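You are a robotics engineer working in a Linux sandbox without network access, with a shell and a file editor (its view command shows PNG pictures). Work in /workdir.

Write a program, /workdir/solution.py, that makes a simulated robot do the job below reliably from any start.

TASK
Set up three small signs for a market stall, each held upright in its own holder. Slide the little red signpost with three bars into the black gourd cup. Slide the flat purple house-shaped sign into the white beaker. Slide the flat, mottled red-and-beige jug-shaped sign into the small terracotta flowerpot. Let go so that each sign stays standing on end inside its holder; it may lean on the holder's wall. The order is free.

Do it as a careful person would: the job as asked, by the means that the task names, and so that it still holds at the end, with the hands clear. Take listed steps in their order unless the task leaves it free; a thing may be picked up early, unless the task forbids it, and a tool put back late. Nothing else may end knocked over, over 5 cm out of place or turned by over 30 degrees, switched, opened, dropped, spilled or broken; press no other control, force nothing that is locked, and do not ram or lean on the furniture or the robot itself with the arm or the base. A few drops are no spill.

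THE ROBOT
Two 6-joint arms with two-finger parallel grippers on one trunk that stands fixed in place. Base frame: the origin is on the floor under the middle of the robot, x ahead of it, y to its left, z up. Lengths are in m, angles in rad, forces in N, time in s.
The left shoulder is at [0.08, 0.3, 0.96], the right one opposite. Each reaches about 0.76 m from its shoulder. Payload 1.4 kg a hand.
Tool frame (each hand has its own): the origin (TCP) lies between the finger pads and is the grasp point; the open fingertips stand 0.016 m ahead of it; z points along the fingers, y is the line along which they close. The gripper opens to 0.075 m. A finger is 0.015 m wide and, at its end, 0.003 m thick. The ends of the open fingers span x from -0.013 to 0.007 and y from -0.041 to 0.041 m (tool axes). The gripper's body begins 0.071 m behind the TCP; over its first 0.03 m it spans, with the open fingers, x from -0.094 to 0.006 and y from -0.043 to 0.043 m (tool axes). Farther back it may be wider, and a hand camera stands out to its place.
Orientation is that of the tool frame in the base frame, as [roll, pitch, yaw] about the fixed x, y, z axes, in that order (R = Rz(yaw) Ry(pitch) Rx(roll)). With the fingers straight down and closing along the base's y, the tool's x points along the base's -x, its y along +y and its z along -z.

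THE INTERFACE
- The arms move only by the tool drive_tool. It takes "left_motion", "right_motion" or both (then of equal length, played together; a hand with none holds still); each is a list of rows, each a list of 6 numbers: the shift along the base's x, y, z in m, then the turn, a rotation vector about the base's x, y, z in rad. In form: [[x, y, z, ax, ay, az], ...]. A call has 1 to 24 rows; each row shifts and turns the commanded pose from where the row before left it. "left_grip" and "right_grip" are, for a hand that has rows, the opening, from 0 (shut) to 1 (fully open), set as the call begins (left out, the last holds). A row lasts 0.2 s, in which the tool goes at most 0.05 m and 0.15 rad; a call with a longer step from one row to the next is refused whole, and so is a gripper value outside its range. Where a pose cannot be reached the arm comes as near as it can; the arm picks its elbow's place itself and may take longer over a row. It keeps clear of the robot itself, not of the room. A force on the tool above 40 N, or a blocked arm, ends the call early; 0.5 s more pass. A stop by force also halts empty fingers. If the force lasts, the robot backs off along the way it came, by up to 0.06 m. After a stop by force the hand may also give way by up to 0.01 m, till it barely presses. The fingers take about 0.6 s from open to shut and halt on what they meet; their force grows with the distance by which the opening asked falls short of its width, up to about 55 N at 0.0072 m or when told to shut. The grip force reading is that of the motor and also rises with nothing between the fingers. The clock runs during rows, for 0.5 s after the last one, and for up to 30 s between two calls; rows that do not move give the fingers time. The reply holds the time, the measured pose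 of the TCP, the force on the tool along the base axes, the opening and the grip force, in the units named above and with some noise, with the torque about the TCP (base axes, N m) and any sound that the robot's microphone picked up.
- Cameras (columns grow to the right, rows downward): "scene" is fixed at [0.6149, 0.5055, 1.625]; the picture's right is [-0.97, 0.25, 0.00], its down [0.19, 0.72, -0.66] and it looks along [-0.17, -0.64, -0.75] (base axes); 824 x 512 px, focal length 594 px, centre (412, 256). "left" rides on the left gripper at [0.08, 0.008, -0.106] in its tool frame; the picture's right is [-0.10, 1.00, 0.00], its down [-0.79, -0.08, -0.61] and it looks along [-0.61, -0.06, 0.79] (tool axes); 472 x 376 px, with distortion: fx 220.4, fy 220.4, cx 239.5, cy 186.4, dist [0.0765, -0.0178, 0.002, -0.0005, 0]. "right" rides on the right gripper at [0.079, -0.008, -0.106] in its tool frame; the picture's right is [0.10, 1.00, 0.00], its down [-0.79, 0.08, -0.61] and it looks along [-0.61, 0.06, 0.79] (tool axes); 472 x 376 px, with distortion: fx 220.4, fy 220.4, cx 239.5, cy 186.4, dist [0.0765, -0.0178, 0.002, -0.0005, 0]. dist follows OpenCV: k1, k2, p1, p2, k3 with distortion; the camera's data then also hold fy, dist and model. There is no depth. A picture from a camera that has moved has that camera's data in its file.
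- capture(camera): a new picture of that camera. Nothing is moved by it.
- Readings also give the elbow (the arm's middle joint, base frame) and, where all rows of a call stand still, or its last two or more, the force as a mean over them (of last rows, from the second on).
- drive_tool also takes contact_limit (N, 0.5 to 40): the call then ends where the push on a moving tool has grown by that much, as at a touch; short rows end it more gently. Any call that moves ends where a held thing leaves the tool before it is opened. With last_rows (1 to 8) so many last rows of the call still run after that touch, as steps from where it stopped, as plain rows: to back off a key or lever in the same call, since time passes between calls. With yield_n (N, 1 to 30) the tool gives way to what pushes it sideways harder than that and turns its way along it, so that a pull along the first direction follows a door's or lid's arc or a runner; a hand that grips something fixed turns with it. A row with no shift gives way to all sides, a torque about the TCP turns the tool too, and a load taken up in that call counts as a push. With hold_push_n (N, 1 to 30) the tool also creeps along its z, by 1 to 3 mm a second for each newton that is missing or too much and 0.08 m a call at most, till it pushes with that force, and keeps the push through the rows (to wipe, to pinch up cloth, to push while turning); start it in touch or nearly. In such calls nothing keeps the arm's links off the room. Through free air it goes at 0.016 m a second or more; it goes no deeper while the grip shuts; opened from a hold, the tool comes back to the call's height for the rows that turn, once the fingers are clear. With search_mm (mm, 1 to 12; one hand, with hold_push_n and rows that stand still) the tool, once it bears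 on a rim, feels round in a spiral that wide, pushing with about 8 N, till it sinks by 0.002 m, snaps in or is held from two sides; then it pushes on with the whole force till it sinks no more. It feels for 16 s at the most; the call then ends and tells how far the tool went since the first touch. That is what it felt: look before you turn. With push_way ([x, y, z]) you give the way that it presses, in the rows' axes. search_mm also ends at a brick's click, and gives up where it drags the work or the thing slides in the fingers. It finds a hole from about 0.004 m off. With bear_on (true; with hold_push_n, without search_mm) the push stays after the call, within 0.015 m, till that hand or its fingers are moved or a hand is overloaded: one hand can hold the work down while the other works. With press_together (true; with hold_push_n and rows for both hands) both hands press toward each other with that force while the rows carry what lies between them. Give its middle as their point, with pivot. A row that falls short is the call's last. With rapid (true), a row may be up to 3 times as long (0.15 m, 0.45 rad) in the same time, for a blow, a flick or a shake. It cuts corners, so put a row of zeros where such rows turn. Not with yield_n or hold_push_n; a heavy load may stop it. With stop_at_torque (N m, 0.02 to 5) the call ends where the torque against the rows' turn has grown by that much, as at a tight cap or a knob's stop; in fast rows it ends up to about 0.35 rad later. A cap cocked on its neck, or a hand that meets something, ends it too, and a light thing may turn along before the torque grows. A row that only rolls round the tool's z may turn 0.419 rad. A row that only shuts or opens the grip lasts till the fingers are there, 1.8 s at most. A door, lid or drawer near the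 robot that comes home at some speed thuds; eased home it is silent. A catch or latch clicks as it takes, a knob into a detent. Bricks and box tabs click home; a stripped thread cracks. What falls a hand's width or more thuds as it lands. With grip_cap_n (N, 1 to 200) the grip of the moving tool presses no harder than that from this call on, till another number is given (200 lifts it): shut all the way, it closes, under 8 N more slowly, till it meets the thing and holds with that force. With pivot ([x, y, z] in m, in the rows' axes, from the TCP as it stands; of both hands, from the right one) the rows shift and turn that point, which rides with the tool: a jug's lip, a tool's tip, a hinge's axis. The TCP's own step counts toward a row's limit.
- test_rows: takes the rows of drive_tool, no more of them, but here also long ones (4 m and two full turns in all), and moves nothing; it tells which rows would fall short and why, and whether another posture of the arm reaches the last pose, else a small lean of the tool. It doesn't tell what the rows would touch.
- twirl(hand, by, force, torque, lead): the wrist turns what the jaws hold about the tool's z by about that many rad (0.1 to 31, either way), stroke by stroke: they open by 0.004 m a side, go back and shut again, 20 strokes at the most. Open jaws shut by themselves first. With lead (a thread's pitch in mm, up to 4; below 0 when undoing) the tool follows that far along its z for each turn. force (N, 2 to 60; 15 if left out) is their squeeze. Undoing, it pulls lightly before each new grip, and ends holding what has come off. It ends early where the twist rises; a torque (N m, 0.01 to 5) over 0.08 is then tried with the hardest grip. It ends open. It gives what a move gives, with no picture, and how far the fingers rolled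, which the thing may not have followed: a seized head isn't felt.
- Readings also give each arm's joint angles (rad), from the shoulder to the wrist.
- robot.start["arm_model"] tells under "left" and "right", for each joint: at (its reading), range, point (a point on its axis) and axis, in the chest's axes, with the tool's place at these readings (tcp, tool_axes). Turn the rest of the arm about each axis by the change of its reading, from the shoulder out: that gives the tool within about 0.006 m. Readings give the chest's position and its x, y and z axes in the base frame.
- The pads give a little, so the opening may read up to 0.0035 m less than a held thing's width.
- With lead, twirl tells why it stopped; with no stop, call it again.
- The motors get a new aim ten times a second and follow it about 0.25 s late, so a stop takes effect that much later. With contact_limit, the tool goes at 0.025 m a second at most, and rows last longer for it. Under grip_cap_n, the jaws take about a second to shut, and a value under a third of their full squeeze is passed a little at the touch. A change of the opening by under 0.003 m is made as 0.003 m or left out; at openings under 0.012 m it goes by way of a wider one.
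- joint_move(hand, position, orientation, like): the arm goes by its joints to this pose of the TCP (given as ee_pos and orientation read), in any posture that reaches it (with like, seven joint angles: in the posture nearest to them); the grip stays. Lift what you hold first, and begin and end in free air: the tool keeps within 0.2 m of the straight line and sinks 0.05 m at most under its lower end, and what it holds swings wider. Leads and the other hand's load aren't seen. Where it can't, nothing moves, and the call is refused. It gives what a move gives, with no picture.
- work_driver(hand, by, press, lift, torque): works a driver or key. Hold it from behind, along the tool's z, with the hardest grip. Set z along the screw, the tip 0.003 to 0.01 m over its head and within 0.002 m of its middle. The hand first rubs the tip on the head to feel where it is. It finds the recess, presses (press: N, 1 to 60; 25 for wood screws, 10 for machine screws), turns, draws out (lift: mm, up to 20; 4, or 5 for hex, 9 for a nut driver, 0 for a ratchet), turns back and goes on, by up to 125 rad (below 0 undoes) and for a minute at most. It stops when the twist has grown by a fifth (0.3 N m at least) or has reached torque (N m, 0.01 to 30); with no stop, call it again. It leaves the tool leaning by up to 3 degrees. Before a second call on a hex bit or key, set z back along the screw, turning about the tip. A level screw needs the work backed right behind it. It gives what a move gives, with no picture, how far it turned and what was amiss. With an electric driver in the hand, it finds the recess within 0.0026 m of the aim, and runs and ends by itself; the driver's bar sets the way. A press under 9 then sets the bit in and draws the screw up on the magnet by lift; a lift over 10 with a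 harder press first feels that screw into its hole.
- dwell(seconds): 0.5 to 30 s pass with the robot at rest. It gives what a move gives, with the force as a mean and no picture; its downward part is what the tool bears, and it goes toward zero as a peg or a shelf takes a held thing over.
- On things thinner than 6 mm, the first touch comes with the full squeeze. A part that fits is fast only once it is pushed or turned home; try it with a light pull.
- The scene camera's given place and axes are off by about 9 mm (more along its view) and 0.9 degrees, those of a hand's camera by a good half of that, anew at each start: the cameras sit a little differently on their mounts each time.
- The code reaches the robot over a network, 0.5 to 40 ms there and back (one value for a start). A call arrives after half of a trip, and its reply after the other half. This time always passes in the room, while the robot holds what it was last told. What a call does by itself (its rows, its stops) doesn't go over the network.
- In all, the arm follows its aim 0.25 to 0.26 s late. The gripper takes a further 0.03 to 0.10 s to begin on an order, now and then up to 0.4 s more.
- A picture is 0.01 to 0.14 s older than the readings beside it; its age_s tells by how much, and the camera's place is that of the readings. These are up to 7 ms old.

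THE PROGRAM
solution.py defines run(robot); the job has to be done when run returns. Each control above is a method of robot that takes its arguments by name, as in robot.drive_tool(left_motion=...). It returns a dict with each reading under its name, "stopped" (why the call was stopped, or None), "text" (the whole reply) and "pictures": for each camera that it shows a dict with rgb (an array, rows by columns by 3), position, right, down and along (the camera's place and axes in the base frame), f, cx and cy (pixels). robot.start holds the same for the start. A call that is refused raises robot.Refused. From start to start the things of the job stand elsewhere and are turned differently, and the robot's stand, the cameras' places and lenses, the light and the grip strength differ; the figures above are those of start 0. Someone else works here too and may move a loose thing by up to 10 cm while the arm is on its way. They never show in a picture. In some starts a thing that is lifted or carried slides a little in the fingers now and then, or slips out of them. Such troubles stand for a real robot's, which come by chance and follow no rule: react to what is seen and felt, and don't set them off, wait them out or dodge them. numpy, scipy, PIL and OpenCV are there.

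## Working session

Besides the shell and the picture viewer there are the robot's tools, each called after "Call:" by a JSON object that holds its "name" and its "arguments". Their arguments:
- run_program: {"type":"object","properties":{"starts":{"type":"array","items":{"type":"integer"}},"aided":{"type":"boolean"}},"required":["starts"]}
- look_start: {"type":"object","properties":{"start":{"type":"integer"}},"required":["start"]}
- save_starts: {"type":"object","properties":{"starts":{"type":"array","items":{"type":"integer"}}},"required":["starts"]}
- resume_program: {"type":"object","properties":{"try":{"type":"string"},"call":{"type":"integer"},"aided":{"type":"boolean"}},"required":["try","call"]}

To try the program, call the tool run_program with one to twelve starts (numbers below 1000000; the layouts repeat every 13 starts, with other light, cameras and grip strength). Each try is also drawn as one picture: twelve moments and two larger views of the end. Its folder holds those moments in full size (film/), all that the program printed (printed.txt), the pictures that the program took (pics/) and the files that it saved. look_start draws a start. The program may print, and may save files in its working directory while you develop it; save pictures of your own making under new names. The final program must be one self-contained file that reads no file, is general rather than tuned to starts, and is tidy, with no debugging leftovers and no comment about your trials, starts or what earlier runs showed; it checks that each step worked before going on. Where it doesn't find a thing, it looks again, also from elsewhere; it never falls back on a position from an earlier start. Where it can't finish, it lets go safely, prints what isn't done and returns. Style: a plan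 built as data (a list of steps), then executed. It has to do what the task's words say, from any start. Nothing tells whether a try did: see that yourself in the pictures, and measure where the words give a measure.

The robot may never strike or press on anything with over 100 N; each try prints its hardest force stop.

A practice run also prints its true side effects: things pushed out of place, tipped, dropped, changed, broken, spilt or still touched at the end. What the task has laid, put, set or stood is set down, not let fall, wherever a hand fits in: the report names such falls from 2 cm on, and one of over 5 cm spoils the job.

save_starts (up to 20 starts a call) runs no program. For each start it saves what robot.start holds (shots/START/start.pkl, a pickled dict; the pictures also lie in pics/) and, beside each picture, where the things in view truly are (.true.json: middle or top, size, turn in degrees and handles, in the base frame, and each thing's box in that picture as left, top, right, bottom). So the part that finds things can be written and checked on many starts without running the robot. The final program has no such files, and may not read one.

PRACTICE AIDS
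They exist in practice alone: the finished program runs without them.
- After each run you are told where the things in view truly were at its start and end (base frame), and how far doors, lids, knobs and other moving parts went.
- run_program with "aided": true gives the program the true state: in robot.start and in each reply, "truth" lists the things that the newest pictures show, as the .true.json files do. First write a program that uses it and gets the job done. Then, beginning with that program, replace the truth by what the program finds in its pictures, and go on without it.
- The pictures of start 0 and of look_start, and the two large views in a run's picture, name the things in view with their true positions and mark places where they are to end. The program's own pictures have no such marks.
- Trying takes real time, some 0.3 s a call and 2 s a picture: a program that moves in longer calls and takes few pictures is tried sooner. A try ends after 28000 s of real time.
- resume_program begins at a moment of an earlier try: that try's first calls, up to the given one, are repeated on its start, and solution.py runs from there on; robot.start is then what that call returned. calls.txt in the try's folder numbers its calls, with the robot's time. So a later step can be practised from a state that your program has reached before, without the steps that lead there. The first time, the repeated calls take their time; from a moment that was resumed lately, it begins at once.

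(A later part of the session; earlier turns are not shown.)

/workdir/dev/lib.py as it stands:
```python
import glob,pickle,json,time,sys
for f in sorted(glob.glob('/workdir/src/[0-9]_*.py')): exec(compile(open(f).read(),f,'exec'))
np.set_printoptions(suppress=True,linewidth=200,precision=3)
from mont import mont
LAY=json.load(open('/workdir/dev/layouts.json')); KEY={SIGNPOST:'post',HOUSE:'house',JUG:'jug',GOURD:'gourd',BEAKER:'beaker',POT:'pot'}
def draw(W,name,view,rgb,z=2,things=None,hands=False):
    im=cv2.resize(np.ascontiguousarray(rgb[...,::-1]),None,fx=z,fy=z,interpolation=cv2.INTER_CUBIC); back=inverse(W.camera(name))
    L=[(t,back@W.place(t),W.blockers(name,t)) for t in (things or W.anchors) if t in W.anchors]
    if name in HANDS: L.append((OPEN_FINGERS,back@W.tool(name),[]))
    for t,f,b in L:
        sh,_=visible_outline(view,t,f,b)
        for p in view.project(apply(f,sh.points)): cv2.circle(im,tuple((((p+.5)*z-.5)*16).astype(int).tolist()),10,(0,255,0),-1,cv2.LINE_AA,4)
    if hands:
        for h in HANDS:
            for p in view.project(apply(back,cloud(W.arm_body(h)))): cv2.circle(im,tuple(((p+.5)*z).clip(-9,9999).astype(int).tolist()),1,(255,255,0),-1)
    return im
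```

```bash
cd /workdir; cat src/4_plan.py
```

```text
# ---------------------------------------------------------------- the plan

# A hold is the tool's pose in the sign's frame, with the width that the pads pinch.
Hold = namedtuple("Hold", "frame width")
Pick = namedtuple("Pick", "sign hand hold")
Drag = namedtuple("Drag", "sign hand hold way")
Pass = namedtuple("Pass", "sign hand hold meeting")
Insert = namedtuple("Insert", "sign hand yaw")
Lay = namedtuple("Lay", "sign hand")
Route = namedtuple("Route", "cost steps hand hold")

PASS_COST = 2.0
STANDOFF = 45 * MM
HEADROOM = 18 * MM
PAD_RIM = np.vstack([between(a, b, MM) for a, b in itertools.pairwise(
    np.array([(6, 0, -7), (6, 0, 16), (-3, 0, 16), (-19, 0, 2)]) * MM)])
PAD_MIDDLE = 9 * MM * Z
SIGHT = unit(np.array([-0.23, 0, 1]))


def loose(width):
    """The opening with which the fingers come to a sign and leave it."""
    return min(max(width + 15 * MM, 24 * MM), FULL_OPENING)


def back(distance):
    return shift(-Z * distance)


def edge_holds(sign):
    """Holds on a lying sign with the fingertips on the table, grouped by place and side."""
    for (spot, width), side in itertools.product(sign.edge_holds, (-1, 1)):
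        group = []
        for tilt in np.arange(-40, 41, 8) * DEG:
            rotation = turn(X * tilt) @ np.c_[side * Y, side * X, -Z]
            _, along, height = (PAD_RIM @ rotation.T).T
            middle = along[height < height.min() + 4 * MM].mean()
            group.append(Hold(pose(rotation, spot - (0, middle, height.min() + 2.5 * MM)), width))
        yield group


def presses(sign):
    """Holds in which the shut fingers bear on the middle of a lying sign."""
    for azimuth, tilt in box(np.arange(0, 360, 20), np.arange(-60, 61, 15), [0])[:, :2] * DEG:
        rotation = turn(Z * azimuth) @ turn(X * tilt) @ np.c_[Y, X, -Z]
        rim = PAD_RIM @ rotation.T
        tip = rim[rim[:, 2] < rim[:, 2].min() + 0.1 * MM].mean(0)
        yield Hold(pose(rotation, sign.inner.mean(0) + Z * THICKNESS / 2 - tip), 0.0)


def face_holds(spot, angle):
    """The hold whose fingers point at this angle in the sign's plane, and its mirror image."""
    frame = pose(np.c_[np.cross(-Z, heading(angle)), -Z, heading(angle)], spot) @ shift(-PAD_MIDDLE)
    return [Hold(mirror @ frame, THICKNESS) for mirror in (np.eye(4), pose(turn(Y * np.pi)))]


def mutual_gap(one, other):
    return min(clearance(cloud(one), other), clearance(cloud(other), one))


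def hidden_share(points, eye, body):
    hidden = np.zeros(len(points), bool)
    for solid, frame in body:
        hidden |= solid.hides(apply(inverse(frame), points), apply(inverse(frame), eye))
    return hidden.mean()


def shortfall(value, wanted):
    return np.maximum(0, 1 - value / wanted) ** 2


def cheapest(routes):
    return sorted((route for route in routes if route.cost < np.inf), key=lambda route: route.cost)


def remembered(function):
    """Keeps a function's results, telling its arguments apart by identity."""
    results = {}

    def recall(*arguments):
        key = tuple(map(id, arguments))
        if key not in results:
            results[key] = function(*arguments)
        return results[key]

    return recall


class Planner:
    """Finds holds, meeting places, viewpoints and free paths.

    The hands keep to the strip of table on which signs and holders stand, and high
    above the wares behind and beside it.
    """

    def __init__(self, world):
        self.world = world
        self.random = np.random.default_rng(0)
        self.failed = []
        signs = [world.place(sign)[:3, 3] for sign in JOBS if sign in world.anchors]
        self.row = np.median(signs, axis=0) if signs else np.array([0.45, 0, TABLE])
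        near = self.row[0]
        self.area = self.row[:2] + [(-0.1, -0.45), (0.22, 0.45)]
        self.room = placed(np.eye(4), [Convex(corners, 1.0) for corners in (
            box((-0.3, 0.17), (-0.5, 0.5), (0, 0.91)),
            box((-0.06, 0.06), (-0.06, 0.06), (0, 2)),
            box((near + 0.17, 2), (-1, 1), (0, TABLE + 0.05)),
            box((near + 0.31, 2), (-1, 1), (0, 2)),
            box((near + 0.12, 2), (0.48, 1), (0, 1.2)),
            box((near + 0.15, 2), (-0.36, -1), (0, TABLE + 0.08)),
            box((0.3, 2), (0.62, 1), (0, 1.1)),
            box((0.3, 2), (-0.6, -1), (0, 1.1)))])
        self.parked = {hand: arm.solve(pose(
            turn(Z * -np.sign(arm.points[0, 1]) * 15 * DEG) @ turn(Y * 150 * DEG),
            (0.31, 1.1 * arm.points[0, 1], 1.08)))[0][0] for hand, arm in world.arms.items()}
        count = 8000
        self.meetings = np.tile(np.eye(4), (count, 1, 1))
        self.meetings[:, :3, :3] = Rotation.random(count, random_state=0).as_matrix()
        self.meetings[:, :3, 3] = self.random.uniform(
            (near - 0.045, -0.14, TABLE + 0.09), (near + 0.04, 0.14, TABLE + 0.2), (count, 3))

    # ---- clearance

    def obstacles(self, *without):
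        world = self.world
        return self.room + [part for thing in world.anchors for part in placed(world.place(thing), thing.solids)
                            if thing not in without and not world.carrier[thing]]

    def gap(self, hand, joints, opening, obstacles, load=np.zeros((0, 3)), table=0.0):
        """How near an arm and its load (points in the tool frame) come to anything."""
        body = self.world.arms[hand].body(joints, opening)
        points = np.vstack([cloud(body[1:]), apply(body[3][1], load)])
        own = clearance(cloud(body[3:]), body[:2]) + 0.03
        return min(clearance(points, obstacles), points[:, 2].min() - TABLE + table, own)

    def path(self, hand, goal):
        """Joint waypoints that lead an arm, with what it holds, clear of everything to a goal."""
        world, arm = self.world, self.world.arms[hand]
        start, sign, other = world.true_joints(hand), world.held_by(hand), OTHER[hand]
        load = apply(world.local(sign), sign.points) if sign else np.zeros((0, 3))
        obstacles = self.obstacles() + world.arm_body(other)
        if world.held_by(other):
            obstacles += placed(world.place(world.held_by(other)), world.held_by(other).solids)

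        def gap(joints):
            return self.gap(hand, joints, world.openings[hand], obstacles, load)

        ends = [(joints, gap(joints) - 4 * MM) for joints in (start, goal)]

        def free(joints):
            return gap(joints) > min(0.025, *(least + 0.03 * np.abs(joints - end).max()
                                              for end, least in ends))

        def stray(joints):
            """How far the load is from the middle of the clear strip of table."""
            return abs(apply(arm.tool(joints), load)[:, 0].mean() - self.row[0] - 0.05) if sign else 0

        def raised(joints, height):
            above, slack = arm.solve(shift(Z * height) @ arm.tool(joints))
            return above[0] if slack[0] > 0.05 else joints

        vias = (start + goal) / 2 + self.random.normal(0, 0.45, (400, 6))
        vias = vias[arm.solve(np.array([arm.tool(via) for via in vias]))[1] > 0.1]
        vias = vias[(vias > arm.limits[:, 0]).all(1) & (vias < arm.limits[:, 1]).all(1)]
        vias = sorted(vias, key=lambda via: np.linalg.norm(via - start) + np.linalg.norm(via - goal))
        routes = [[]] + [[raised(start, a), raised(goal, b)] for a, b in (
            (0.05, 0), (0, 0.05), (0.05, 0.05), (0.1, 0.1))]
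        routes += [[via] for via in vias[:120]]
        routes += [[raised(start, 0.05), via, raised(goal, 0.05)] for via in vias[:120]]
        for leeway, route in itertools.product((max(0.09, stray(start), stray(goal)) + 0.01, 1), routes):
            points = self.random.permutation(np.vstack([
                between(a, b, 0.07) for a, b in itertools.pairwise([start, *route, goal])]))
            if all(stray(joints) < leeway for joints in points) and all(map(free, points)):
                return [*route, goal]
        raise Trouble(f"no free path for the {hand} arm")

    # ---- viewpoints

    def viewpoint(self, hand, target, preference, sights=None, in_the_way=()):
        """Joints from which a hand's camera looks at a target.

        The preference gives a cost for azimuth, elevation and distance of the camera.
        """
        eye = self.world.mounts[hand][:3, 3]
        azimuth, elevation, distance, roll = np.array(list(itertools.product(
            np.arange(-180, 180, 15) * DEG, np.arange(20, 70, 12) * DEG,
            (0.21, 0.25, 0.3, 0.36, 0.44), np.arange(-60, 61, 20) * DEG))).T
        level = np.c_[np.cross(Y, SIGHT), Y, SIGHT].T
        rotations = Rotation.from_euler("ZYZ", np.c_[azimuth + np.pi, elevation + np.pi / 2, roll])
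        tools = np.tile(np.eye(4), (len(roll), 1, 1))
        tools[:, :3, :3] = rotations.as_matrix() @ level
        tools[:, :3, 3] = target - tools[:, :3, :3] @ eye - distance[:, None] * rotations.apply(Z)
        joints, slack = self.world.arms[hand].solve(tools)
        cost = preference(azimuth, elevation, distance) + shortfall(slack, 0.4) + 0.1 * roll ** 2
        obstacles = self.obstacles() + list(in_the_way)
        for index in [index for index in np.argsort(cost) if slack[index] > 0.12][:150]:
            if self.gap(hand, joints[index], FULL_OPENING, obstacles) > 0.03 and (
                    sights is None or hidden_share(sights, apply(tools[index], eye), in_the_way) < 0.35):
                return joints[index]
        raise Trouble(f"no viewpoint for the {hand} hand")

    def watchpoint(self, sign, hand, hold, yaw):
        """Joints from which the free hand sees the sign go into its holder, from the side."""
        holder, arm = JOBS[sign], self.world.arms[hand]
        seated, *_, above = self.descent(sign, yaw)
        tools = np.array([seated, above, seated @ hold.frame @ back(STANDOFF) @ inverse(hold.frame)]) @ hold.frame
        in_the_way = [part for joints in arm.solve(tools)[0] for part in arm.body(joints, loose(hold.width))[1:]]
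        approach = np.arctan2(tools[0, 1, 2], tools[0, 0, 2])
        mouth = self.world.place(holder)[:3, 3] + Z * holder.height
        return self.viewpoint(
            OTHER[hand], mouth + Z * 0.01,
            lambda azimuth, elevation, distance: (
                np.cos(azimuth - approach) ** 2 + 4 * distance + (elevation - 30 * DEG) ** 2),
            mouth + holder.mouth * heading(np.arange(16) * np.pi / 8), in_the_way)

    # ---- single steps, each with a cost that is infinite where it cannot be done

    def distrust(self, kind, sign, hand, hold):
        """What a step costs more because it has gone wrong before."""
        return sum(1.0 for step in self.failed if type(step) is kind and step[:2] == (sign, hand)
                   and np.allclose(step.hold.frame, hold.frame, atol=1e-3))

    def swoop(self, hand, tool):
        """Tool poses on the way to a hold on the table: hovering, just above, and there."""
        inward = unit((self.world.arms[hand].points[0] - tool[:3, 3]) * (1, 1, 0))
        return np.array([shift(offset) @ tool for offset in (0.045 * Z + 0.025 * inward, 0.014 * Z, 0 * Z)])

    def swoop_cost(self, sign, hand, tool, opening):
        joints, slack = self.world.arms[hand].solve(self.swoop(hand, tool))
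        if slack.min() < 0.04:
            return np.inf
        obstacles = self.obstacles(sign)
        low = apply(tool, cloud(placed(np.eye(4), PALM + FINGERS[1][2:])))[:, 2].min() - TABLE
        gap = min(low - 6 * MM, *(self.gap(hand, each, opening, obstacles, table=0.1) for each in joints))
        if gap < 2 * MM:
            return np.inf
        return 2 * shortfall(slack.min(), 0.25) + 3 * shortfall(gap, 0.014) + 0.6 * (1 + tool[2, 2])

    def pick_cost(self, sign, hand, hold, way=np.zeros(3)):
        tool = shift(way) @ self.world.place(sign) @ hold.frame
        return (self.swoop_cost(sign, hand, tool, loose(hold.width))
                + 0.3 * np.abs(hold.frame[1, 3]) / sign.length + self.distrust(Pick, sign, hand, hold))

    def drag_cost(self, sign, hand, hold, way):
        tool = self.world.place(sign) @ hold.frame
        return self.distrust(Drag, sign, hand, hold) + max(
            self.swoop_cost(sign, hand, shift(share * way) @ tool, 0.0) for share in (0, 0.33, 0.67, 1))

    def best_drag(self, sign):
        """A step that draws a sign over the table to where it can be pinched, or None."""
        place, obstacles = self.world.place(sign), self.obstacles(sign)
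        points = apply(place, sign.points)
        least = min(clearance(points, obstacles), 4 * MM) - 1.5 * MM
        ways = box(self.row[0] - place[0, 3] + np.array([-0.01, 0.015]), np.arange(-0.12, 0.13, 0.03), [0])
        ways = [way for way in ways if np.linalg.norm(way) > 0.02 and all(
            clearance(points + step, obstacles) > least for step in between(0 * way, 1.1 * way, 5 * MM))]
        ways = cheapest(Route(8 * np.linalg.norm(way) + min(
            self.pick_cost(sign, hand, hold, way) for hand in HANDS for group in edge_holds(sign)
            for hold in group[::2]), way, None, None) for way in ways)
        starts = cheapest(Route(self.swoop_cost(sign, hand, place @ hold.frame, 0.0), [], hand, hold)
                          for hand in HANDS for hold in presses(sign))
        drags = cheapest(Route(cost + self.drag_cost(sign, hand, hold, way), [Drag(sign, hand, hold, way)],
                               hand, hold) for cost, way, _, _ in ways[:3] for _, _, hand, hold in starts[:25])
        return drags[0].steps if drags else []

    def descent(self, sign, yaw):
        """Poses of a sign on its holder's axis: seated, halfway, and clear above the rim."""
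        holder = JOBS[sign]
        return np.array([sign.upright(self.world.place(holder)[:3, 3] + Z * height, yaw)
                         for height in np.linspace(holder.seat, holder.height + HEADROOM, 3)])

    def insert_cost(self, sign, hand, hold, yaw):
        holder, opening = JOBS[sign], loose(hold.width)
        tools = self.descent(sign, yaw) @ hold.frame
        joints, slack = self.world.arms[hand].solve(np.array([*tools, tools[0] @ back(STANDOFF)]))
        if slack.min() < 0.05:
            return np.inf
        ring = heading(np.arange(64) * np.pi / 32)
        wall = np.vstack([ring * radius + Z * (holder.height - depth) for radius, depth in (
            (holder.radius, 0), *((holder.mouth - 2 * MM, depth) for depth in np.arange(0, 0.06, 0.006)))])
        rim = clearance(apply(self.world.place(holder), wall), hand_body(tools[0], opening))
        if rim < 3 * MM:
            return np.inf
        obstacles = self.obstacles(sign, holder)
        gap = min(self.gap(hand, each, opening, obstacles) for each in joints)
        if gap < 8 * MM:
            return np.inf
        return 2 * shortfall(slack.min(), 0.35) + 2 * shortfall(rim, 0.012) + 2 * shortfall(gap, 0.03)

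    def best_insert(self, sign, hand, hold):
        """The cheapest way to turn a sign for its holder that the other hand can watch."""
        options = sorted((self.insert_cost(sign, hand, hold, yaw), yaw)
                         for yaw in np.arange(24) * 15 * DEG)
        for cost, yaw in options[:4]:
            if cost < np.inf:
                with suppress(Trouble):
                    self.watchpoint(sign, hand, hold, yaw)
                    return cost, Insert(sign, hand, yaw)
        return np.inf, None

    def pass_cost(self, sign, given, taken):
        """How well two hands fit on one sign, as one comes and the other leaves."""
        giver, taker = (hand_body(hold.frame, hold.width) for hold in (given, taken))
        gap = np.inf
        for distance in (0, STANDOFF / 2, STANDOFF):
            gap = min(gap, mutual_gap(giver, hand_body(taken.frame @ back(distance), loose(taken.width))),
                      mutual_gap(taker, hand_body(given.frame @ back(distance), loose(given.width))))
            if gap < 5 * MM:
                return np.inf
        eye = apply(taken.frame @ back(STANDOFF), self.world.mounts["left"][:3, 3] * (1, 0, 1))
        return 3 * shortfall(gap, 0.025) + 2 * hidden_share(sign.points, eye, giver) ** 2

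    def best_pass(self, sign, hand, given, taken):
        """The best place in which a hand can take a sign from the other one."""
        arms, roles = self.world.arms, ((OTHER[hand], given), (hand, taken))
        meetings = self.meetings
        for role, hold in roles:
            meetings = meetings[arms[role].solve(meetings @ hold.frame)[1] > 0.12]
            if not len(meetings):
                return np.inf, None
        solved = [arms[role].solve(meetings @ hold.frame @ back(distance))
                  for role, hold in roles for distance in (0, STANDOFF)]
        slack = np.min([slack for _, slack in solved], axis=0)
        cost = (3 * shortfall(slack, 0.45) + 4 * (meetings[:, 2, 3] - TABLE)
                + 10 * (self.row[0] + 0.015 - meetings[:, 0, 3]).clip(0))
        obstacles = self.obstacles(sign)
        for index in [index for index in np.argsort(cost) if slack[index] > 0.12][:40]:
            postures = [(role, joints[index], loose(hold.width))
                        for (role, hold), (joints, _) in zip(np.repeat(np.array(roles, object), 2, 0), solved)]
            if all(self.gap(*posture, obstacles) > 0.022 for posture in postures):
                one, other = (arms[role].body(joints, opening) for role, joints, opening in postures[::2])
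                if min(mutual_gap(one[:3], other), mutual_gap(other[:3], one)) > 0.04:
                    return (cost[index] + self.distrust(Pass, sign, hand, taken),
                            Pass(sign, hand, taken, meetings[index]))
        return np.inf, None

    def resting_place(self, sign, hand):
        """The tool's pose that sets a held sign on a free spot, as flat as the hold allows."""
        world, hold = self.world, inverse(self.world.local(sign))
        opening, obstacles = loose(world.openings[hand]), self.obstacles(sign)
        fingers = cloud(hand_body(hold, opening))
        spots = self.row * (X + Z) + box((-0.01, 0.02), np.arange(-0.3, 0.31, 0.04), [0])
        room = np.array([clearance(spot[None], obstacles, 0.09) for spot in spots])
        tools, costs = [], []
        for angles in box(np.arange(0, 360, 30), (0, 15, 30, 45, 60, 120, 135, 150, 165, 180),
                          np.arange(0, 360, 45)) * DEG:
            rotation = Rotation.from_euler("ZYZ", angles).as_matrix()
            lowest = (sign.points @ rotation[2]).min()
            if (fingers @ rotation[2]).min() > lowest - 2 * MM:
                tools += [pose(rotation, (*spot[:2], TABLE + MM - lowest)) @ hold for spot in spots]
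                costs += list(np.sin(angles[1]) + 5 * shortfall(room, 0.09))
        tools = np.reshape(tools, (-1, 4, 4))
        joints, slack = world.arms[hand].solve(tools)
        slack = np.minimum(slack, world.arms[hand].solve(shift(Z * STANDOFF) @ tools)[1])
        for index in [index for index in np.argsort(costs + shortfall(slack, 0.3)) if slack[index] > 0.05]:
            if self.gap(hand, joints[index], opening, obstacles, table=0.1) > 0.01:
                return tools[index]
        raise Trouble(f"no place to lay the {sign.name} down")

    # ---- whole routes

    def hold_on(self, sign):
        return Hold(inverse(self.world.local(sign)), self.world.openings[self.world.carrier[sign]])

    def beginnings(self, sign):
        """Routes of one step, or of none, after which the sign is in a hand."""
        hand = self.world.carrier[sign]
        if hand:
            return [Route(0, [], hand, self.hold_on(sign))]
        routes = []
        for hand, group in itertools.product(HANDS, edge_holds(sign)):
            group = [Route(self.pick_cost(sign, hand, hold), [Pick(sign, hand, hold)], hand, hold)
                     for hold in group]
            routes += cheapest(group)[:6:2]
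        return cheapest(routes)

    def route(self, sign):
        """The steps that bring a sign into its holder, with as few handovers as will do."""
        insertion, fit, handover = (remembered(partial(method, sign)) for method in (
            self.best_insert, self.pass_cost, self.best_pass))
        tops = [hold for spot in sign.top_holds for pitch in (26, 32, 40, 50)
                for hold in face_holds(spot, -pitch * DEG)]
        lows = [hold for spot in sign.low_holds for angle in range(-30, 211, 30)
                for hold in face_holds(spot, angle * DEG)]
        beginnings, best = self.beginnings(sign), Route(np.inf, [], None, None)
        for count, takings in enumerate(([()], itertools.product(tops), itertools.product(lows, tops))):
            chains = []
            for taken, route in itertools.product(takings, beginnings):
                holds = (route.hold, *taken)
                cost = route.cost + PASS_COST * count
                if cost < best.cost:
                    cost += insertion(OTHER[route.hand] if count % 2 else route.hand, holds[-1])[0]
                for pair in reversed(list(itertools.pairwise(holds))):
                    cost += fit(*pair) if cost < best.cost else 0
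                chains.append(route._replace(cost=cost, hold=holds))
            for cost, steps, hand, holds in cheapest(chains):
                for pair in itertools.pairwise(holds):
                    hand = OTHER[hand]
                    extra, step = handover(hand, *pair) if cost + 0.5 < best.cost else (np.inf, None)
                    cost, steps = cost + extra, steps + [step]
                if cost < best.cost:
                    best = Route(cost, steps + [insertion(hand, holds[-1])[1]], hand, None)
        return best
```

```bash
cd /workdir; cat src/5_rig.py src/6_job.py
```

```text
# ---------------------------------------------------------------- moving and looking

class Rig:
    """The robot, moved by its true poses and watched through its cameras."""
    PLAY = np.array([0.25, 0.65, 0.3, 0.25, 0.25, 0.3]) * DEG
    STILL = [0.0] * 6
    SQUEEZE = 30

    def __init__(self, robot):
        self.robot, self.world = robot, World(robot.start)
        self.lead = {hand: np.zeros(6) for hand in HANDS}
        self.views = {name: self.world.view(name, picture)
                      for name, picture in robot.start["pictures"].items()}

    def drive(self, hand, rows, **options):
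        try:
            reply = self.robot.drive_tool(**{hand + "_motion": rows}, **options)
        except self.robot.Refused as refusal:
            raise Trouble(f"the {hand} arm refuses: {refusal}") from refusal
        self.world.read(reply)
        return reply["stopped"]

    def open(self, hand, opening):
        if abs(self.world.openings[hand] - opening) > 3 * MM:
            self.drive(hand, [self.STILL], **{hand + "_grip": opening / FULL_OPENING})

    def pinch(self, hand):
        """Shuts the fingers and gives the width at which they come to rest."""
        self.drive(hand, [self.STILL] * 6, grip_cap_n=self.SQUEEZE, **{hand + "_grip": 0.0})
        return self.world.openings[hand]

    def follow(self, hand, waypoints):
        """Moves through true joint angles, aiming ahead by the play that friction gives each joint."""
        world, arm = self.world, self.world.arms[hand]
        pace = 0.7 if world.held_by(hand) else 1.0
        here, lead = world.joints[hand], self.lead[hand]
        aims = [here + lead]
        for goal in waypoints:
            goal = goal - world.joint_errors(hand, goal)
            lead = np.where(np.abs(goal - here) > 0.1 * DEG, np.sign(goal - here) * self.PLAY, lead)
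            tools = [arm.tool(joints) for joints in np.linspace(here, goal, 11)]
            steps = np.array([base_step(a, b) for a, b in itertools.pairwise(tools)]).reshape(-1, 2, 3)
            count = int(10 * (np.linalg.norm(steps, axis=2) / (0.028, 0.1)).max() / pace) + 1
            aims += list(np.linspace(here, goal, count + 1)[1:] + lead)
            here = goal
        aims.append(aims[-1])
        for first in range(0, len(aims) - 1, 24):
            part = aims[first:first + 25]
            stopped = self.drive(hand, [base_step(arm.tool(a), arm.tool(b)).tolist()
                                        for a, b in itertools.pairwise(part)])
            self.lead[hand] = (part[-1] - world.joints[hand]).clip(-self.PLAY, self.PLAY)
            if stopped:
                self.lead[hand] *= 0
                raise Trouble(f"the {hand} arm was stopped: {stopped}")
            if np.abs(part[-1] - world.joints[hand]).max() > 8 * DEG:
                self.drive(hand, [(base_step(arm.tool(part[-1]), arm.tool(world.joints[hand])) / 12).tolist()] * 12)
                raise Trouble(f"the {hand} arm does not get through")
        sign = world.held_by(hand)
        if sign and world.openings[hand] < 2 * MM:
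            raise Trouble(f"the {sign.name} has slipped out")

    def joints_for(self, hand, tools):
        joints, slack = self.world.arms[hand].solve(tools)
        if slack.min() < -0.02:
            raise Trouble(f"the {hand} arm cannot reach there")
        return joints

    def miss(self, hand, goal):
        step = base_step(self.world.tool(hand), goal)
        return max(np.linalg.norm(step[:3]), 0.08 * np.linalg.norm(step[3:]))

    def glide(self, hand, goal):
        """Moves the tool in a straight line. Since the arm is soft, it bears on what it meets."""
        tool = self.world.tool(hand)
        step = base_step(tool, goal)
        shares = np.linspace(0, 1, int(self.miss(hand, goal) / 0.015) + 2)[1:]
        self.follow(hand, self.joints_for(hand, np.array([
            pose(turn(share * step[3:]) @ tool[:3, :3], tool[:3, 3] + share * step[:3])
            for share in shares])))

    def slide(self, hand, goal, tolerance):
        """Brings the tool to a pose in free air, and corrects it till it is within the tolerance."""
        before = np.inf
        for _ in range(4):
            miss = self.miss(hand, goal)
            if miss < tolerance:
                return
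            if miss > max(0.8 * before, 4.5 * MM):
                raise Trouble(f"the {hand} hand is blocked")
            before = miss
            self.glide(hand, goal)

    def look(self, *names, focus=()):
        """Takes pictures and gives the things that they show. The clearest fits count first."""
        world, seen, doubtful = self.world, set(), []
        before = {thing: world.place(thing)[:3, 3] for thing in world.anchors}
        world.unsettle(*focus)
        for name in names:
            view = self.views[name] = world.view(name, self.robot.capture(camera=name)["pictures"][name])
            eye = world.camera(name)[:3, 3]
            distances = {thing: np.linalg.norm(place - eye) for thing, place in before.items()}
            for thing in sorted(distances, key=distances.get):
                if name == "scene" or distances[thing] < 0.55:
                    verdict = world.track(name, view, thing, SURE)
                    if verdict:
                        seen.add(thing)
                    elif verdict is not None and (name == "scene" or thing in focus):
                        doubtful.append((name, thing))
        for name, thing in doubtful:
            view = self.views[name]
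            if (world.track(name, view, thing, SURE) or world.refind(name, view, thing)
                    or world.track(name, view, thing)):
                seen.add(thing)
        for thing, place in before.items():
            if not world.carrier[thing] and np.linalg.norm(world.place(thing)[:3, 3] - place) > 0.012:
                raise Trouble(f"the {thing.name} has moved")
        return seen

# ---------------------------------------------------------------- the job

class Stall(Rig):
    """Makes the plan, carries out its steps, and starts afresh where one goes wrong."""

    def __init__(self, robot):
        super().__init__(robot)
        for hand in HANDS:
            self.world.track(hand, self.views[hand], OPEN_FINGERS)
        for thing in THINGS:
            self.world.search("scene", self.views["scene"], thing, [(0.26, -0.5), (0.78, 0.5)])
        self.planner = Planner(self.world)
        self.left_to_do, self.setbacks = list(JOBS), 0
        self.ways_out = {hand: [shift((-0.03, 0, 0.13)) @ self.world.tool(hand)] for hand in HANDS}

    # ---- getting about

    def travel(self, hand, joints):
        self.withdraw(hand)
        if np.abs(joints - self.world.true_joints(hand)).max() > 3 * DEG:
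            self.follow(hand, self.planner.path(hand, joints))

    def travel_to(self, hand, tool):
        self.travel(hand, self.joints_for(hand, tool)[0])

    def park(self, hand):
        self.travel(hand, self.planner.parked[hand])

    def withdraw(self, hand):
        """Takes a hand out of close quarters by the way that was kept for it."""
        while self.ways_out[hand]:
            self.glide(hand, self.ways_out[hand].pop(0))

    def see(self, things, *names):
        """Looks afresh at things that may have slid a little."""
        seen = self.look(*names, focus=things)
        for thing in things:
            if thing not in seen:
                raise Trouble(f"cannot see the {thing.name}")

    def inspect(self, hand, spot, elevation=40 * DEG, distance=0.3):
        """Brings an empty hand to where its camera looks at a spot."""
        self.withdraw(hand)
        self.open(hand, FULL_OPENING)
        self.travel(hand, self.planner.viewpoint(hand, spot, lambda _, up, away: (
            (up - elevation) ** 2 + 5 * abs(away - distance)), in_the_way=self.world.arm_body(OTHER[hand])))

    # ---- finding things

    def wanted(self):
        return [thing for thing in THINGS if thing in JOBS.values() or thing in self.left_to_do]

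    def search(self, name):
        for thing in self.wanted():
            if thing not in self.world.anchors:
                self.world.search(name, self.views[name], thing, self.planner.area)

    def survey(self, rounds):
        """Looks over the table with the empty hands, from a few sides."""
        row = self.planner.row
        for reach, ahead, elevation in rounds:
            for hand in HANDS:
                if not self.world.held_by(hand):
                    side = np.sign(self.world.arms[hand].points[0, 1])
                    with suppress(Trouble):
                        self.inspect(hand, np.array([row[0] + ahead, side * reach, TABLE]), elevation * DEG)
                        self.look("scene")
                    with suppress(Trouble):
                        self.look(hand)
                    self.world.track(hand, self.views[hand], OPEN_FINGERS)
                    self.search(hand)
                    self.park(hand)

    def locate(self):
        """Makes sure of the places of all the things that are still needed."""
        with suppress(Trouble):
            self.look("scene")
        for thing in self.wanted():
            if thing in self.world.anchors and not self.world.carrier[thing]:
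                if self.world.track("scene", self.views["scene"], thing) is False:
                    self.world.forget(thing)
        self.search("scene")
        for look in ((0.03, 0.03, 60), (0.2, 0.03, 60), (0.1, 0.12, 50), (0.3, 0, 60), (0.1, -0.08, 70)):
            if any(thing not in self.world.anchors for thing in self.wanted()):
                self.survey([look])

    # ---- the steps

    def approach(self, sign, hand, hold, opening):
        """Brings a hand just above its hold on a lying sign, and gives that hold's pose."""
        world = self.world

        def swoop():
            return self.planner.swoop(hand, world.place(sign) @ hold.frame)

        self.park(OTHER[hand])
        self.withdraw(hand)
        self.open(hand, opening)
        self.look("scene")
        self.travel_to(hand, swoop()[0])
        self.see([sign], "scene", hand)
        if self.planner.swoop_cost(sign, hand, swoop()[2], opening) == np.inf:
            raise Trouble(f"no room to reach the {sign.name} this way")
        self.ways_out[hand] = list(swoop()[1::-1])
        for _ in range(3):
            self.slide(hand, swoop()[1], 2 * MM)
            self.see([sign], hand)
            if self.miss(hand, swoop()[1]) < 2.5 * MM:
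                return swoop()[2]
        raise Trouble(f"cannot get a steady sight of the {sign.name}")

    def pick(self, sign, hand, hold):
        """Pinches a lying sign by its edges, with the fingertips on the table, and lifts it."""
        world = self.world
        tool = self.approach(sign, hand, hold, loose(hold.width))
        self.slide(hand, shift(Z * 2 * MM) @ tool, 2 * MM)
        self.see([sign], hand)
        tool = shift(-Z * 2 * MM) @ world.place(sign) @ hold.frame
        self.glide(hand, tool)
        if self.miss(hand, tool) > 2.5 * MM:
            self.glide(hand, tool)
        if abs(self.pinch(hand) - hold.width) > 6 * MM:
            raise Trouble(f"the {hand} hand missed the {sign.name}")
        world.grasp(sign, hand, 0 * Y)
        self.withdraw(hand)
        self.see([sign], hand)

    def drag(self, sign, hand, hold, way):
        """Draws a sign over the table with the shut fingers."""
        tool = self.approach(sign, hand, hold, 0.0)
        self.slide(hand, shift(Z * 2 * MM) @ tool, 2 * MM)
        self.glide(hand, shift(-Z * 5 * MM) @ tool)
        goal = self.world.place(sign)[:3, 3] + way
        self.ways_out[hand] = list(self.planner.swoop(hand, shift(way) @ tool)[1::-1])
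        self.glide(hand, shift(way) @ self.world.tool(hand))
        self.world.forget(sign)
        self.park(hand)
        self.locate()
        if sign not in self.world.anchors or np.linalg.norm(self.world.place(sign)[:3, 3] - goal) > 0.025:
            raise Trouble(f"the {sign.name} has not come along")

    def hand_over(self, sign, hand, hold, meeting):
        """Lets a hand take a sign, by its faces, from the other one."""
        world, giver = self.world, OTHER[hand]
        self.park(hand)
        self.travel_to(giver, meeting @ inverse(world.local(sign)))
        self.open(hand, loose(hold.width))
        self.travel_to(hand, world.place(sign) @ hold.frame @ back(STANDOFF))
        self.see([sign], giver, hand)
        given = self.planner.hold_on(sign)
        if self.planner.pass_cost(sign, given, hold) == np.inf:
            raise Trouble(f"the {sign.name} has slid in the fingers")
        self.slide(hand, world.place(sign) @ hold.frame @ back(STANDOFF), 3 * MM)
        self.ways_out[hand] = [world.tool(hand)]
        for distance, tolerance in ((STANDOFF / 2, 2 * MM), (0, 2 * MM)):
            self.slide(hand, world.place(sign) @ hold.frame @ back(distance), tolerance)
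            self.see([sign], hand)
        self.slide(hand, world.place(sign) @ hold.frame, 1.5 * MM)
        if not 2.5 * MM < self.pinch(hand) < THICKNESS + 3 * MM:
            raise Trouble(f"the {hand} hand missed the {sign.name}")
        world.grasp(sign, hand, Z)
        self.ways_out = {hand: [], giver: [world.tool(giver) @ back(STANDOFF)]}
        self.open(giver, loose(given.width))
        self.withdraw(giver)
        self.see([sign], hand)

    def insert(self, sign, hand, yaw):
        """Lowers a sign into its holder while the other hand watches, and lets go."""
        world, planner, holder, watcher = self.world, self.planner, JOBS[sign], OTHER[hand]

        def tool_at(height):
            foot = apply(world.place(holder), Z * height)
            return sign.upright(foot, yaw) @ planner.hold_on(sign).frame

        self.park(watcher)
        self.look("scene")
        top = holder.height + HEADROOM
        self.travel_to(hand, tool_at(top))
        self.open(watcher, FULL_OPENING)
        self.travel(watcher, planner.watchpoint(sign, hand, planner.hold_on(sign), yaw))
        self.see([holder, sign], watcher, hand)
        if planner.insert_cost(sign, hand, planner.hold_on(sign), yaw) == np.inf:
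            raise Trouble(f"the {sign.name} has slid in the fingers")
        self.slide(hand, tool_at(top), 2 * MM)
        self.ways_out[hand] = [tool_at(top)]
        for height in np.linspace(holder.height + 4 * MM, holder.seat + 14 * MM, 4):
            self.slide(hand, tool_at(height), 2 * MM)
            world.unsettle(sign)
            self.see([holder], watcher, hand)
            self.slide(hand, tool_at(height), 2 * MM)
        self.glide(hand, tool_at(holder.seat))
        if self.miss(hand, tool_at(holder.seat)) > 3 * MM:
            self.glide(hand, tool_at(holder.seat))
        self.let_go(sign, hand, [world.tool(hand) @ back(STANDOFF)])
        self.see([holder], watcher, hand, "scene")
        self.left_to_do.remove(sign)

    def lay(self, sign, hand):
        """Sets a held sign down on the table."""
        self.park(OTHER[hand])
        tool = self.planner.resting_place(sign, hand)
        above = shift(Z * STANDOFF) @ tool
        self.travel_to(hand, above)
        self.ways_out[hand] = [above]
        self.glide(hand, tool)
        flat = self.planner.hold_on(sign).width > 2 * THICKNESS
        self.let_go(sign, hand, [above if flat else tool @ back(STANDOFF)])

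    def let_go(self, sign, hand, way_out):
        self.ways_out[hand] = way_out
        self.open(hand, loose(self.world.openings[hand]))
        self.world.forget(sign)
        self.withdraw(hand)

    def recover(self):
        """Frees both hands from close quarters, and finds out whether a sign is still held."""
        world = self.world
        for hand in HANDS:
            if world.held_by(hand) and self.pinch(hand) < 2 * MM:
                world.forget(world.held_by(hand))
            if not world.held_by(hand):
                self.open(hand, loose(world.openings[hand]))
        for hand in sorted(HANDS, key=lambda hand: bool(world.held_by(hand))):
            self.withdraw(hand)
        for hand in HANDS:
            if not world.held_by(hand):
                self.park(hand)

    # ---- the whole

    def plan(self):
        """The list of steps for every sign for which a way is found; a held sign comes first."""
        world = self.world
        routes = {sign: self.planner.route(sign) for sign in self.left_to_do
                  if sign in world.anchors and JOBS[sign] in world.anchors}
        for hand in HANDS:
            sign = world.held_by(hand)
            if sign and (sign not in routes or not routes[sign].steps or self.setbacks > 2):
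                return [Lay(sign, hand)]
        order = sorted(routes, key=lambda sign: (not world.carrier[sign], routes[sign].cost))
        steps = [step for sign in order for step in routes[sign].steps]
        for sign in order:
            steps = steps or self.planner.best_drag(sign)
        return steps

    def carry_out(self, steps):
        skills = {Drag: self.drag, Pick: self.pick, Pass: self.hand_over,
                  Insert: self.insert, Lay: self.lay}
        for step in steps:
            try:
                skills[type(step)](*step)
            except Trouble:
                self.planner.failed.append(step)
                self.setbacks += 1
                raise
            self.setbacks = 0

    def work(self):
        with suppress(Trouble):
            self.recover()
            self.survey([(0.08, 0.05, 45)])
        for _ in range(16):
            try:
                self.recover()
                self.locate()
                steps = self.plan()
                self.carry_out(steps)
                if not steps or not self.left_to_do:
                    break
            except Trouble as trouble:
                print(f"Planning again: {trouble}.")

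    def finish(self):
        """Leaves nothing in the hands, and the hands clear."""
        for hand in HANDS:
            with suppress(Trouble):
                self.recover()
                if self.world.held_by(hand):
                    self.lay(self.world.held_by(hand), hand)
                    self.park(hand)


def run(robot):
    stall = Stall(robot)
    stall.work()
    stall.finish()
    for sign in stall.left_to_do:
        print(f"Not done: the {sign.name} does not stand in the {JOBS[sign].name}.")
```

```bash
cd /workdir; cat dev/hooks.py; sed -n 150,185p src/3_vision.py; cat dev/rp.py; cat dev/ed.py; ls runs
```

```text
# ======== development hooks
import pickle as _pickle, time as _time, traceback as _tb
np.set_printoptions(suppress=True, linewidth=200, precision=1)
_K = {SIGNPOST: 'post', HOUSE: 'house', JUG: 'jug', GOURD: 'gourd', BEAKER: 'beaker', POT: 'pot', OPEN_FINGERS: 'fin'}
_TN = {SIGNPOST: 'signpost magnet', HOUSE: 'house magnet', JUG: 'jug magnet', GOURD: 'mate gourd', BEAKER: 'wine-stained beaker', POT: 'seedling pot'}
_LOG = open('log.txt', 'w'); _S = {'n': 0, 'clock': 0, 'stall': None, 'fits': [], 'truth': None}; _REC = []
def _log(*a): print(f"[{_S['n']:3d} {_S['clock']:5.1f}]", *a, file=_LOG, flush=True)
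class _Robot:
    def __init__(s, r): s.r = r; s.start = r.start; s.Refused = r.Refused; _REC.append(('start', r.start))
    def __getattr__(s, k):
        def f(**kw):
            out = getattr(s.r, k)(**kw); _S['n'] += 1; _S['clock'] = out.get('clock', _S['clock'])
            if out.get('truth') and k == 'capture': _S['truth'] = out['truth']
            _REC.append((k, kw, {a: b for a, b in out.items() if a != 'text'}))
            if k == 'drive_tool':
                h = 'left' if 'left_motion' in kw else 'right'; _S['last'] = out
                if out['stopped']: _log('STOP', out['text'][:400])
            return out
        return f
def _wrap(cls, name, after=None, before=None):
    f = getattr(cls, name)
    def g(self, *a, **k):
        if before: before(self, *a, **k)
        try: r = f(self, *a, **k)
        finally:
            if after and name == 'look': after(self, None, *a, **k)
        if after and name != 'look': after(self, r, *a, **k)
        return r
    setattr(cls, name, g)
def _draw(W, name, view, rgb, z=2):
    im = cv2.resize(np.ascontiguousarray(rgb[..., ::-1]), None, fx=z, fy=z, interpolation=cv2.INTER_CUBIC); bk = inverse(W.camera(name))
    for t in W.anchors:
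        f = bk @ W.place(t); sh, _ = visible_outline(view, t, f, W.blockers(name, t))
        for p in view.project(apply(f, sh.points)): cv2.circle(im, tuple((((p + .5) * z - .5) * 16).astype(int).tolist()), 9, (0, 255, 0), -1, cv2.LINE_AA, 4)
    return im
def _after_match(W, fit, name, view, thing, play=None, variant=None, **k):
    if fit is not None:
        d = step_of(inverse(W.expect(name, thing)[0]) @ fit.frame)
        _S['fits'].append(f"{name[0]}:{_K[thing]}{'' if play is None else '~' if variant is None else '@'} {np.linalg.norm(d[:3])*1e3:.1f}/{np.linalg.norm(d[3:])/DEG:.1f} e{fit.edges:.2f} p{fit.paint:.2f}" + (f" v{fit.stem:.0f}" if thing.twin is not None else '') + ('!' if fit.edges < .58 or fit.paint < .25 else ''))
_wrap(World, 'match', _after_match)
def _truth(thing):
    T = _S['truth']; T = T['things'] if isinstance(T, dict) else T
    return next((t for t in T or [] if t['name'] == _TN[thing] and 'centre' in t), None)
def _after_look(R, _, *names, **k_):
    W = R.world; _log('look', ' | '.join(_S['fits'])); _S['fits'] = []
    caps = [r for r in _REC if r[0] == 'capture'][-len(names):]
    for k, (name, c) in enumerate(zip(names, caps)):
        if name != 'scene': cv2.imwrite(f"o{_S['n']-len(names)+1+k:03d}_{name}.jpg", _draw(W, name, R.views[name], c[2]['pictures'][name]['rgb']))
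    for sign in JOBS:
        if W.carrier.get(sign) and _S['truth']:
            a, b = _truth(sign), _truth(JOBS[sign])
            if a and b and JOBS[sign] in W.anchors:
                est = (W.place(sign)[:3, 3] - W.place(JOBS[sign])[:3, 3]) * 1e3; tru = (np.array(a['centre']) - [*b['centre'][:2], TABLE]) * 1e3
                _log('   rel est', est, 'true', tru, 'tilt', a['tilt'], 'foot', a['foot_top_z'])
_wrap(Rig, 'look', _after_look)
def _after_slide(R, _, hand, goal, tol=np.inf):
    d = base_step(R.world.tool(hand), goal)
    if _S['n'] > _S['n0']: _log('glide', hand[0], d[:3] * 1e3, d[3:] / DEG, 'F', _S['last'][hand + '_wrist_force'])
_wrap(Rig, 'glide', _after_slide, lambda *a, **k: _S.update(n0=_S['n']))
_wrap(Rig, 'pinch', lambda R, w, hand: _log('pinch', hand, round(w * 1e3, 1), _S['last'][hand + '_finger_force'], 'F', _S['last'][hand + '_wrist_force']))
_wrap(Planner, 'path', lambda P, r, hand, goal: _log('path', hand, len(r), 'to', P.world.arms[hand].tool(goal)[:3, 3] * 100))
_wrap(World, 'search', lambda W, r, name, v, t, *a, **k: _log('search', name, _K[t], r, r and W.place(t)[:2, 3] * 1e3))
_wrap(World, 'grasp', lambda W, r, s, h, p: _log('grasp', _K[s], h, 'tcp in sign', (inverse(W.local(s))[:3, 3] - s.foot) * 1e3))
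def _show(step):
    if isinstance(step, Insert): return f"insert {_K[step.sign]} {step.hand} yaw{step.yaw/DEG:.0f}"
    if isinstance(step, Lay): return f"lay {_K[step.sign]} {step.hand}"
    f = step.hold.frame; p = (f[:3, 3] - step.sign.foot) * 1e3
    if isinstance(step, Drag): return f"drag {_K[step.sign]} {step.hand} dir{f[:3,2]*10} cam{f[2,0]:+.1f} way{step.way*1e3}"
    if isinstance(step, Pick): return f"pick {_K[step.sign]} {step.hand} {p} tilt{np.arcsin(f[1,2])/DEG:.0f} cam{f[1,0]:+.0f}"
    return f"pass {_K[step.sign]} {step.hand} {p} a{np.arctan2(f[1,2],f[0,2])/DEG:.0f} at{step.meeting[:3,3]*100}"
_wrap(Stall, 'plan', lambda S, r: _log('PLAN', ' ; '.join(map(_show, r))))
for _n, _c in (('pick', Pick), ('hand_over', Pass), ('insert', Insert), ('lay', Lay), ('drag', Drag)):
    _wrap(Stall, _n, None, lambda S, *a, _c=_c: _log('=====', _show(_c(*a))))
_ti = Trouble.__init__
def _tinit(self, *a): _ti(self, *a); ('viewpoint' in a[0]) or _log('TROUBLE', *a)
Trouble.__init__ = _tinit
_run = run
def run(robot):
    t0 = _time.time()
    try: _run(_Robot(robot))
    except Exception: _log(_tb.format_exc()); print(_tb.format_exc()[-600:])
    _log('END', round(_time.time() - t0), 's real'); _pickle.dump(_REC, open('rec.pkl', 'wb'))

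def fit_outline(view, thing, expected, doubt, blockers, least_share=0.3):
    """Fits a thing's pose in the camera's frame. Gives None if too little of it is in sight."""
    shape, share = visible_outline(view, thing, expected, blockers)
    if share < least_share or len(shape.points) < 20:
        return None
    step, prior = coarse_match(view, thing, expected, doubt, shape), inverse(doubt)
    for index, blur in enumerate((2.5, 2.0, 2.0, 1.5, 1.5, 1.0, 1.0, 1.0)):
        frame = expected @ nudge(step)
        if index in (0, 3):
            shape, _ = visible_outline(view, thing, frame, blockers)
            if len(shape.points) < 15:
                return None
        pixels, slopes = view.linearise(frame, shape.points)
        normals = image_normals(view, frame, shape.points, shape.tangents)
        slopes = np.einsum("na,nak->nk", normals, slopes)
        offsets, contrast = view.nearest_edges(pixels, normals, blur)
        slack = thing.model_error * view.focal / np.linalg.norm(frame[:3, 3])
        noise = np.hypot(0.4, slack)
        weights = shape.weights * contrast / (1 + (offsets / np.hypot(0.6 * blur, slack)) ** 2)
        weights *= min(0.3, 25 / shape.weights.sum()) / noise ** 2
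        information = slopes.T @ (weights[:, None] * slopes)
        step += np.linalg.solve(information + prior, slopes.T @ (weights * offsets) - prior @ step)
    frame = expected @ nudge(step)
    found = (np.abs(offsets) < 0.6 + noise) * contrast
    paint = 1.0
    if len(shape.skin):
        paint = view.likeness(thing.paint)[view.cells(view.project(apply(frame, shape.skin)))].mean()
    stem = 0.0
    if thing.twin is not None:
        stem = (found - 0.35) @ (shape.weights * (shape.points[:, 1] < thing.board_edge))
    return Fit(frame, information, prior @ step, np.average(found, weights=shape.weights), paint, stem)


def table_candidates(view, camera, thing, area, count=5):
    """The likeliest poses of a thing on the table, at a rough look."""
"""replay a recorded try through the current perception"""
from lib import *
import re
NAME={v:k for k,v in KEY.items()}
TN = {SIGNPOST: 'signpost magnet', HOUSE: 'house magnet', JUG: 'jug magnet', GOURD: 'mate gourd', BEAKER: 'wine-stained beaker', POT: 'seedling pot'}
class Fake:
    def __init__(s,rec): s.start=rec[0][1]; s.q=[]
    def capture(s,camera): return s.q.pop(0)
def replay(run,on_look=None,upto=10**9):
    rec=pickle.load(open(f'/workdir/runs/{run}/rec.pkl','rb')); fake=Fake(rec); R=Stall(fake); W=R.world; i=0; step=None; first=True
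    R.run=run; R.truth=None; R.pics={}
    for line in open(f'/workdir/runs/{run}/log.txt'):
        m=re.match(r'\[ *(\d+) +[\d.]+\] +(\S+)(.*)',line)
        if not m: continue
        n,kind,rest=int(m[1]),m[2],m[3].split()
        if n>upto: break
        while i<n:
            i+=1; k,kw,out=rec[i]
            if k=='capture': fake.q.append(out); R.truth=out.get('truth'); R.pics.update(out['pictures'])
            else:
                W.read(out)
                for h in HANDS:
                    if W.held_by(h) and (kw.get(h+'_grip',0)>0 or (h+'_grip' in kw and W.openings[h]<2*MM)):
                        if step and step[0]=='insert' and kw[h+'_grip']>0: R.left_to_do.remove(W.held_by(h))
                        W.forget(W.held_by(h))
        R.n=n
        if kind=='=====': step=(rest[0],NAME[rest[1]],rest[2])
        elif kind=='TROUBLE': step=None if 'viewpoint' not in line else step
        elif kind=='grasp':
            if NAME[rest[0]] in W.anchors: W.grasp(NAME[rest[0]],rest[1],Z if step[0]=='pass' else 0*Y)
        elif kind=='look':
            names=[next(iter(o['pictures'])) for o in fake.q]; focus=[]
            if step and names!=['scene']: focus=[t for t in ([JOBS[step[1]],step[1]] if step[0]=='insert' else [step[1]]) if t in W.anchors]
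            R.step=step; R.names=names; R.focus=focus
            try:
                if focus: R.see(focus,*names)
                else: R.look(*names)
                R.trouble=None
            except Trouble as t: R.trouble=str(t)
            fake.q.clear()
            if not step:
                for nm in names:
                    if nm in HANDS: W.track(nm,R.views[nm],OPEN_FINGERS)
                    else:
                        for t in R.wanted():
                            if t in W.anchors and not W.carrier[t] and W.track(nm,R.views[nm],t) is False: W.forget(t)
                    R.search(nm)
            if on_look: on_look(R)
    return R
def true(R,t):
    T=R.truth; T=T['things'] if isinstance(T,dict) else T
    return next((x for x in T or [] if x['name']==TN[t] and 'centre' in x),None)
def sub(f,a,b,n=1):
    import glob
    f=glob.glob(f'/workdir/src/{f}_*.py')[0] if len(str(f))==1 else '/workdir/'+f
    s=open(f).read(); assert s.count(a)>=1,(f,a); open(f,'w').write(s.replace(a,b) if n==0 else s.replace(a,b,n))
def cut(f,a,b,new):
    """replace from a up to (not including) b; b None = end"""
    import glob
    f=glob.glob(f'/workdir/src/{f}_*.py')[0] if len(str(f))==1 else '/workdir/'+f
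    s=open(f).read(); i=s.index(a); j=len(s) if b is None else s.index(b,i); open(f,'w').write(s[:i]+new+s[j:])
002_start0
003_start2
003_start5
003_start6
004_start1
004_start4
005_start7
006_start0
006_start1
006_start3
006_start4
006_start8
006_start9
```

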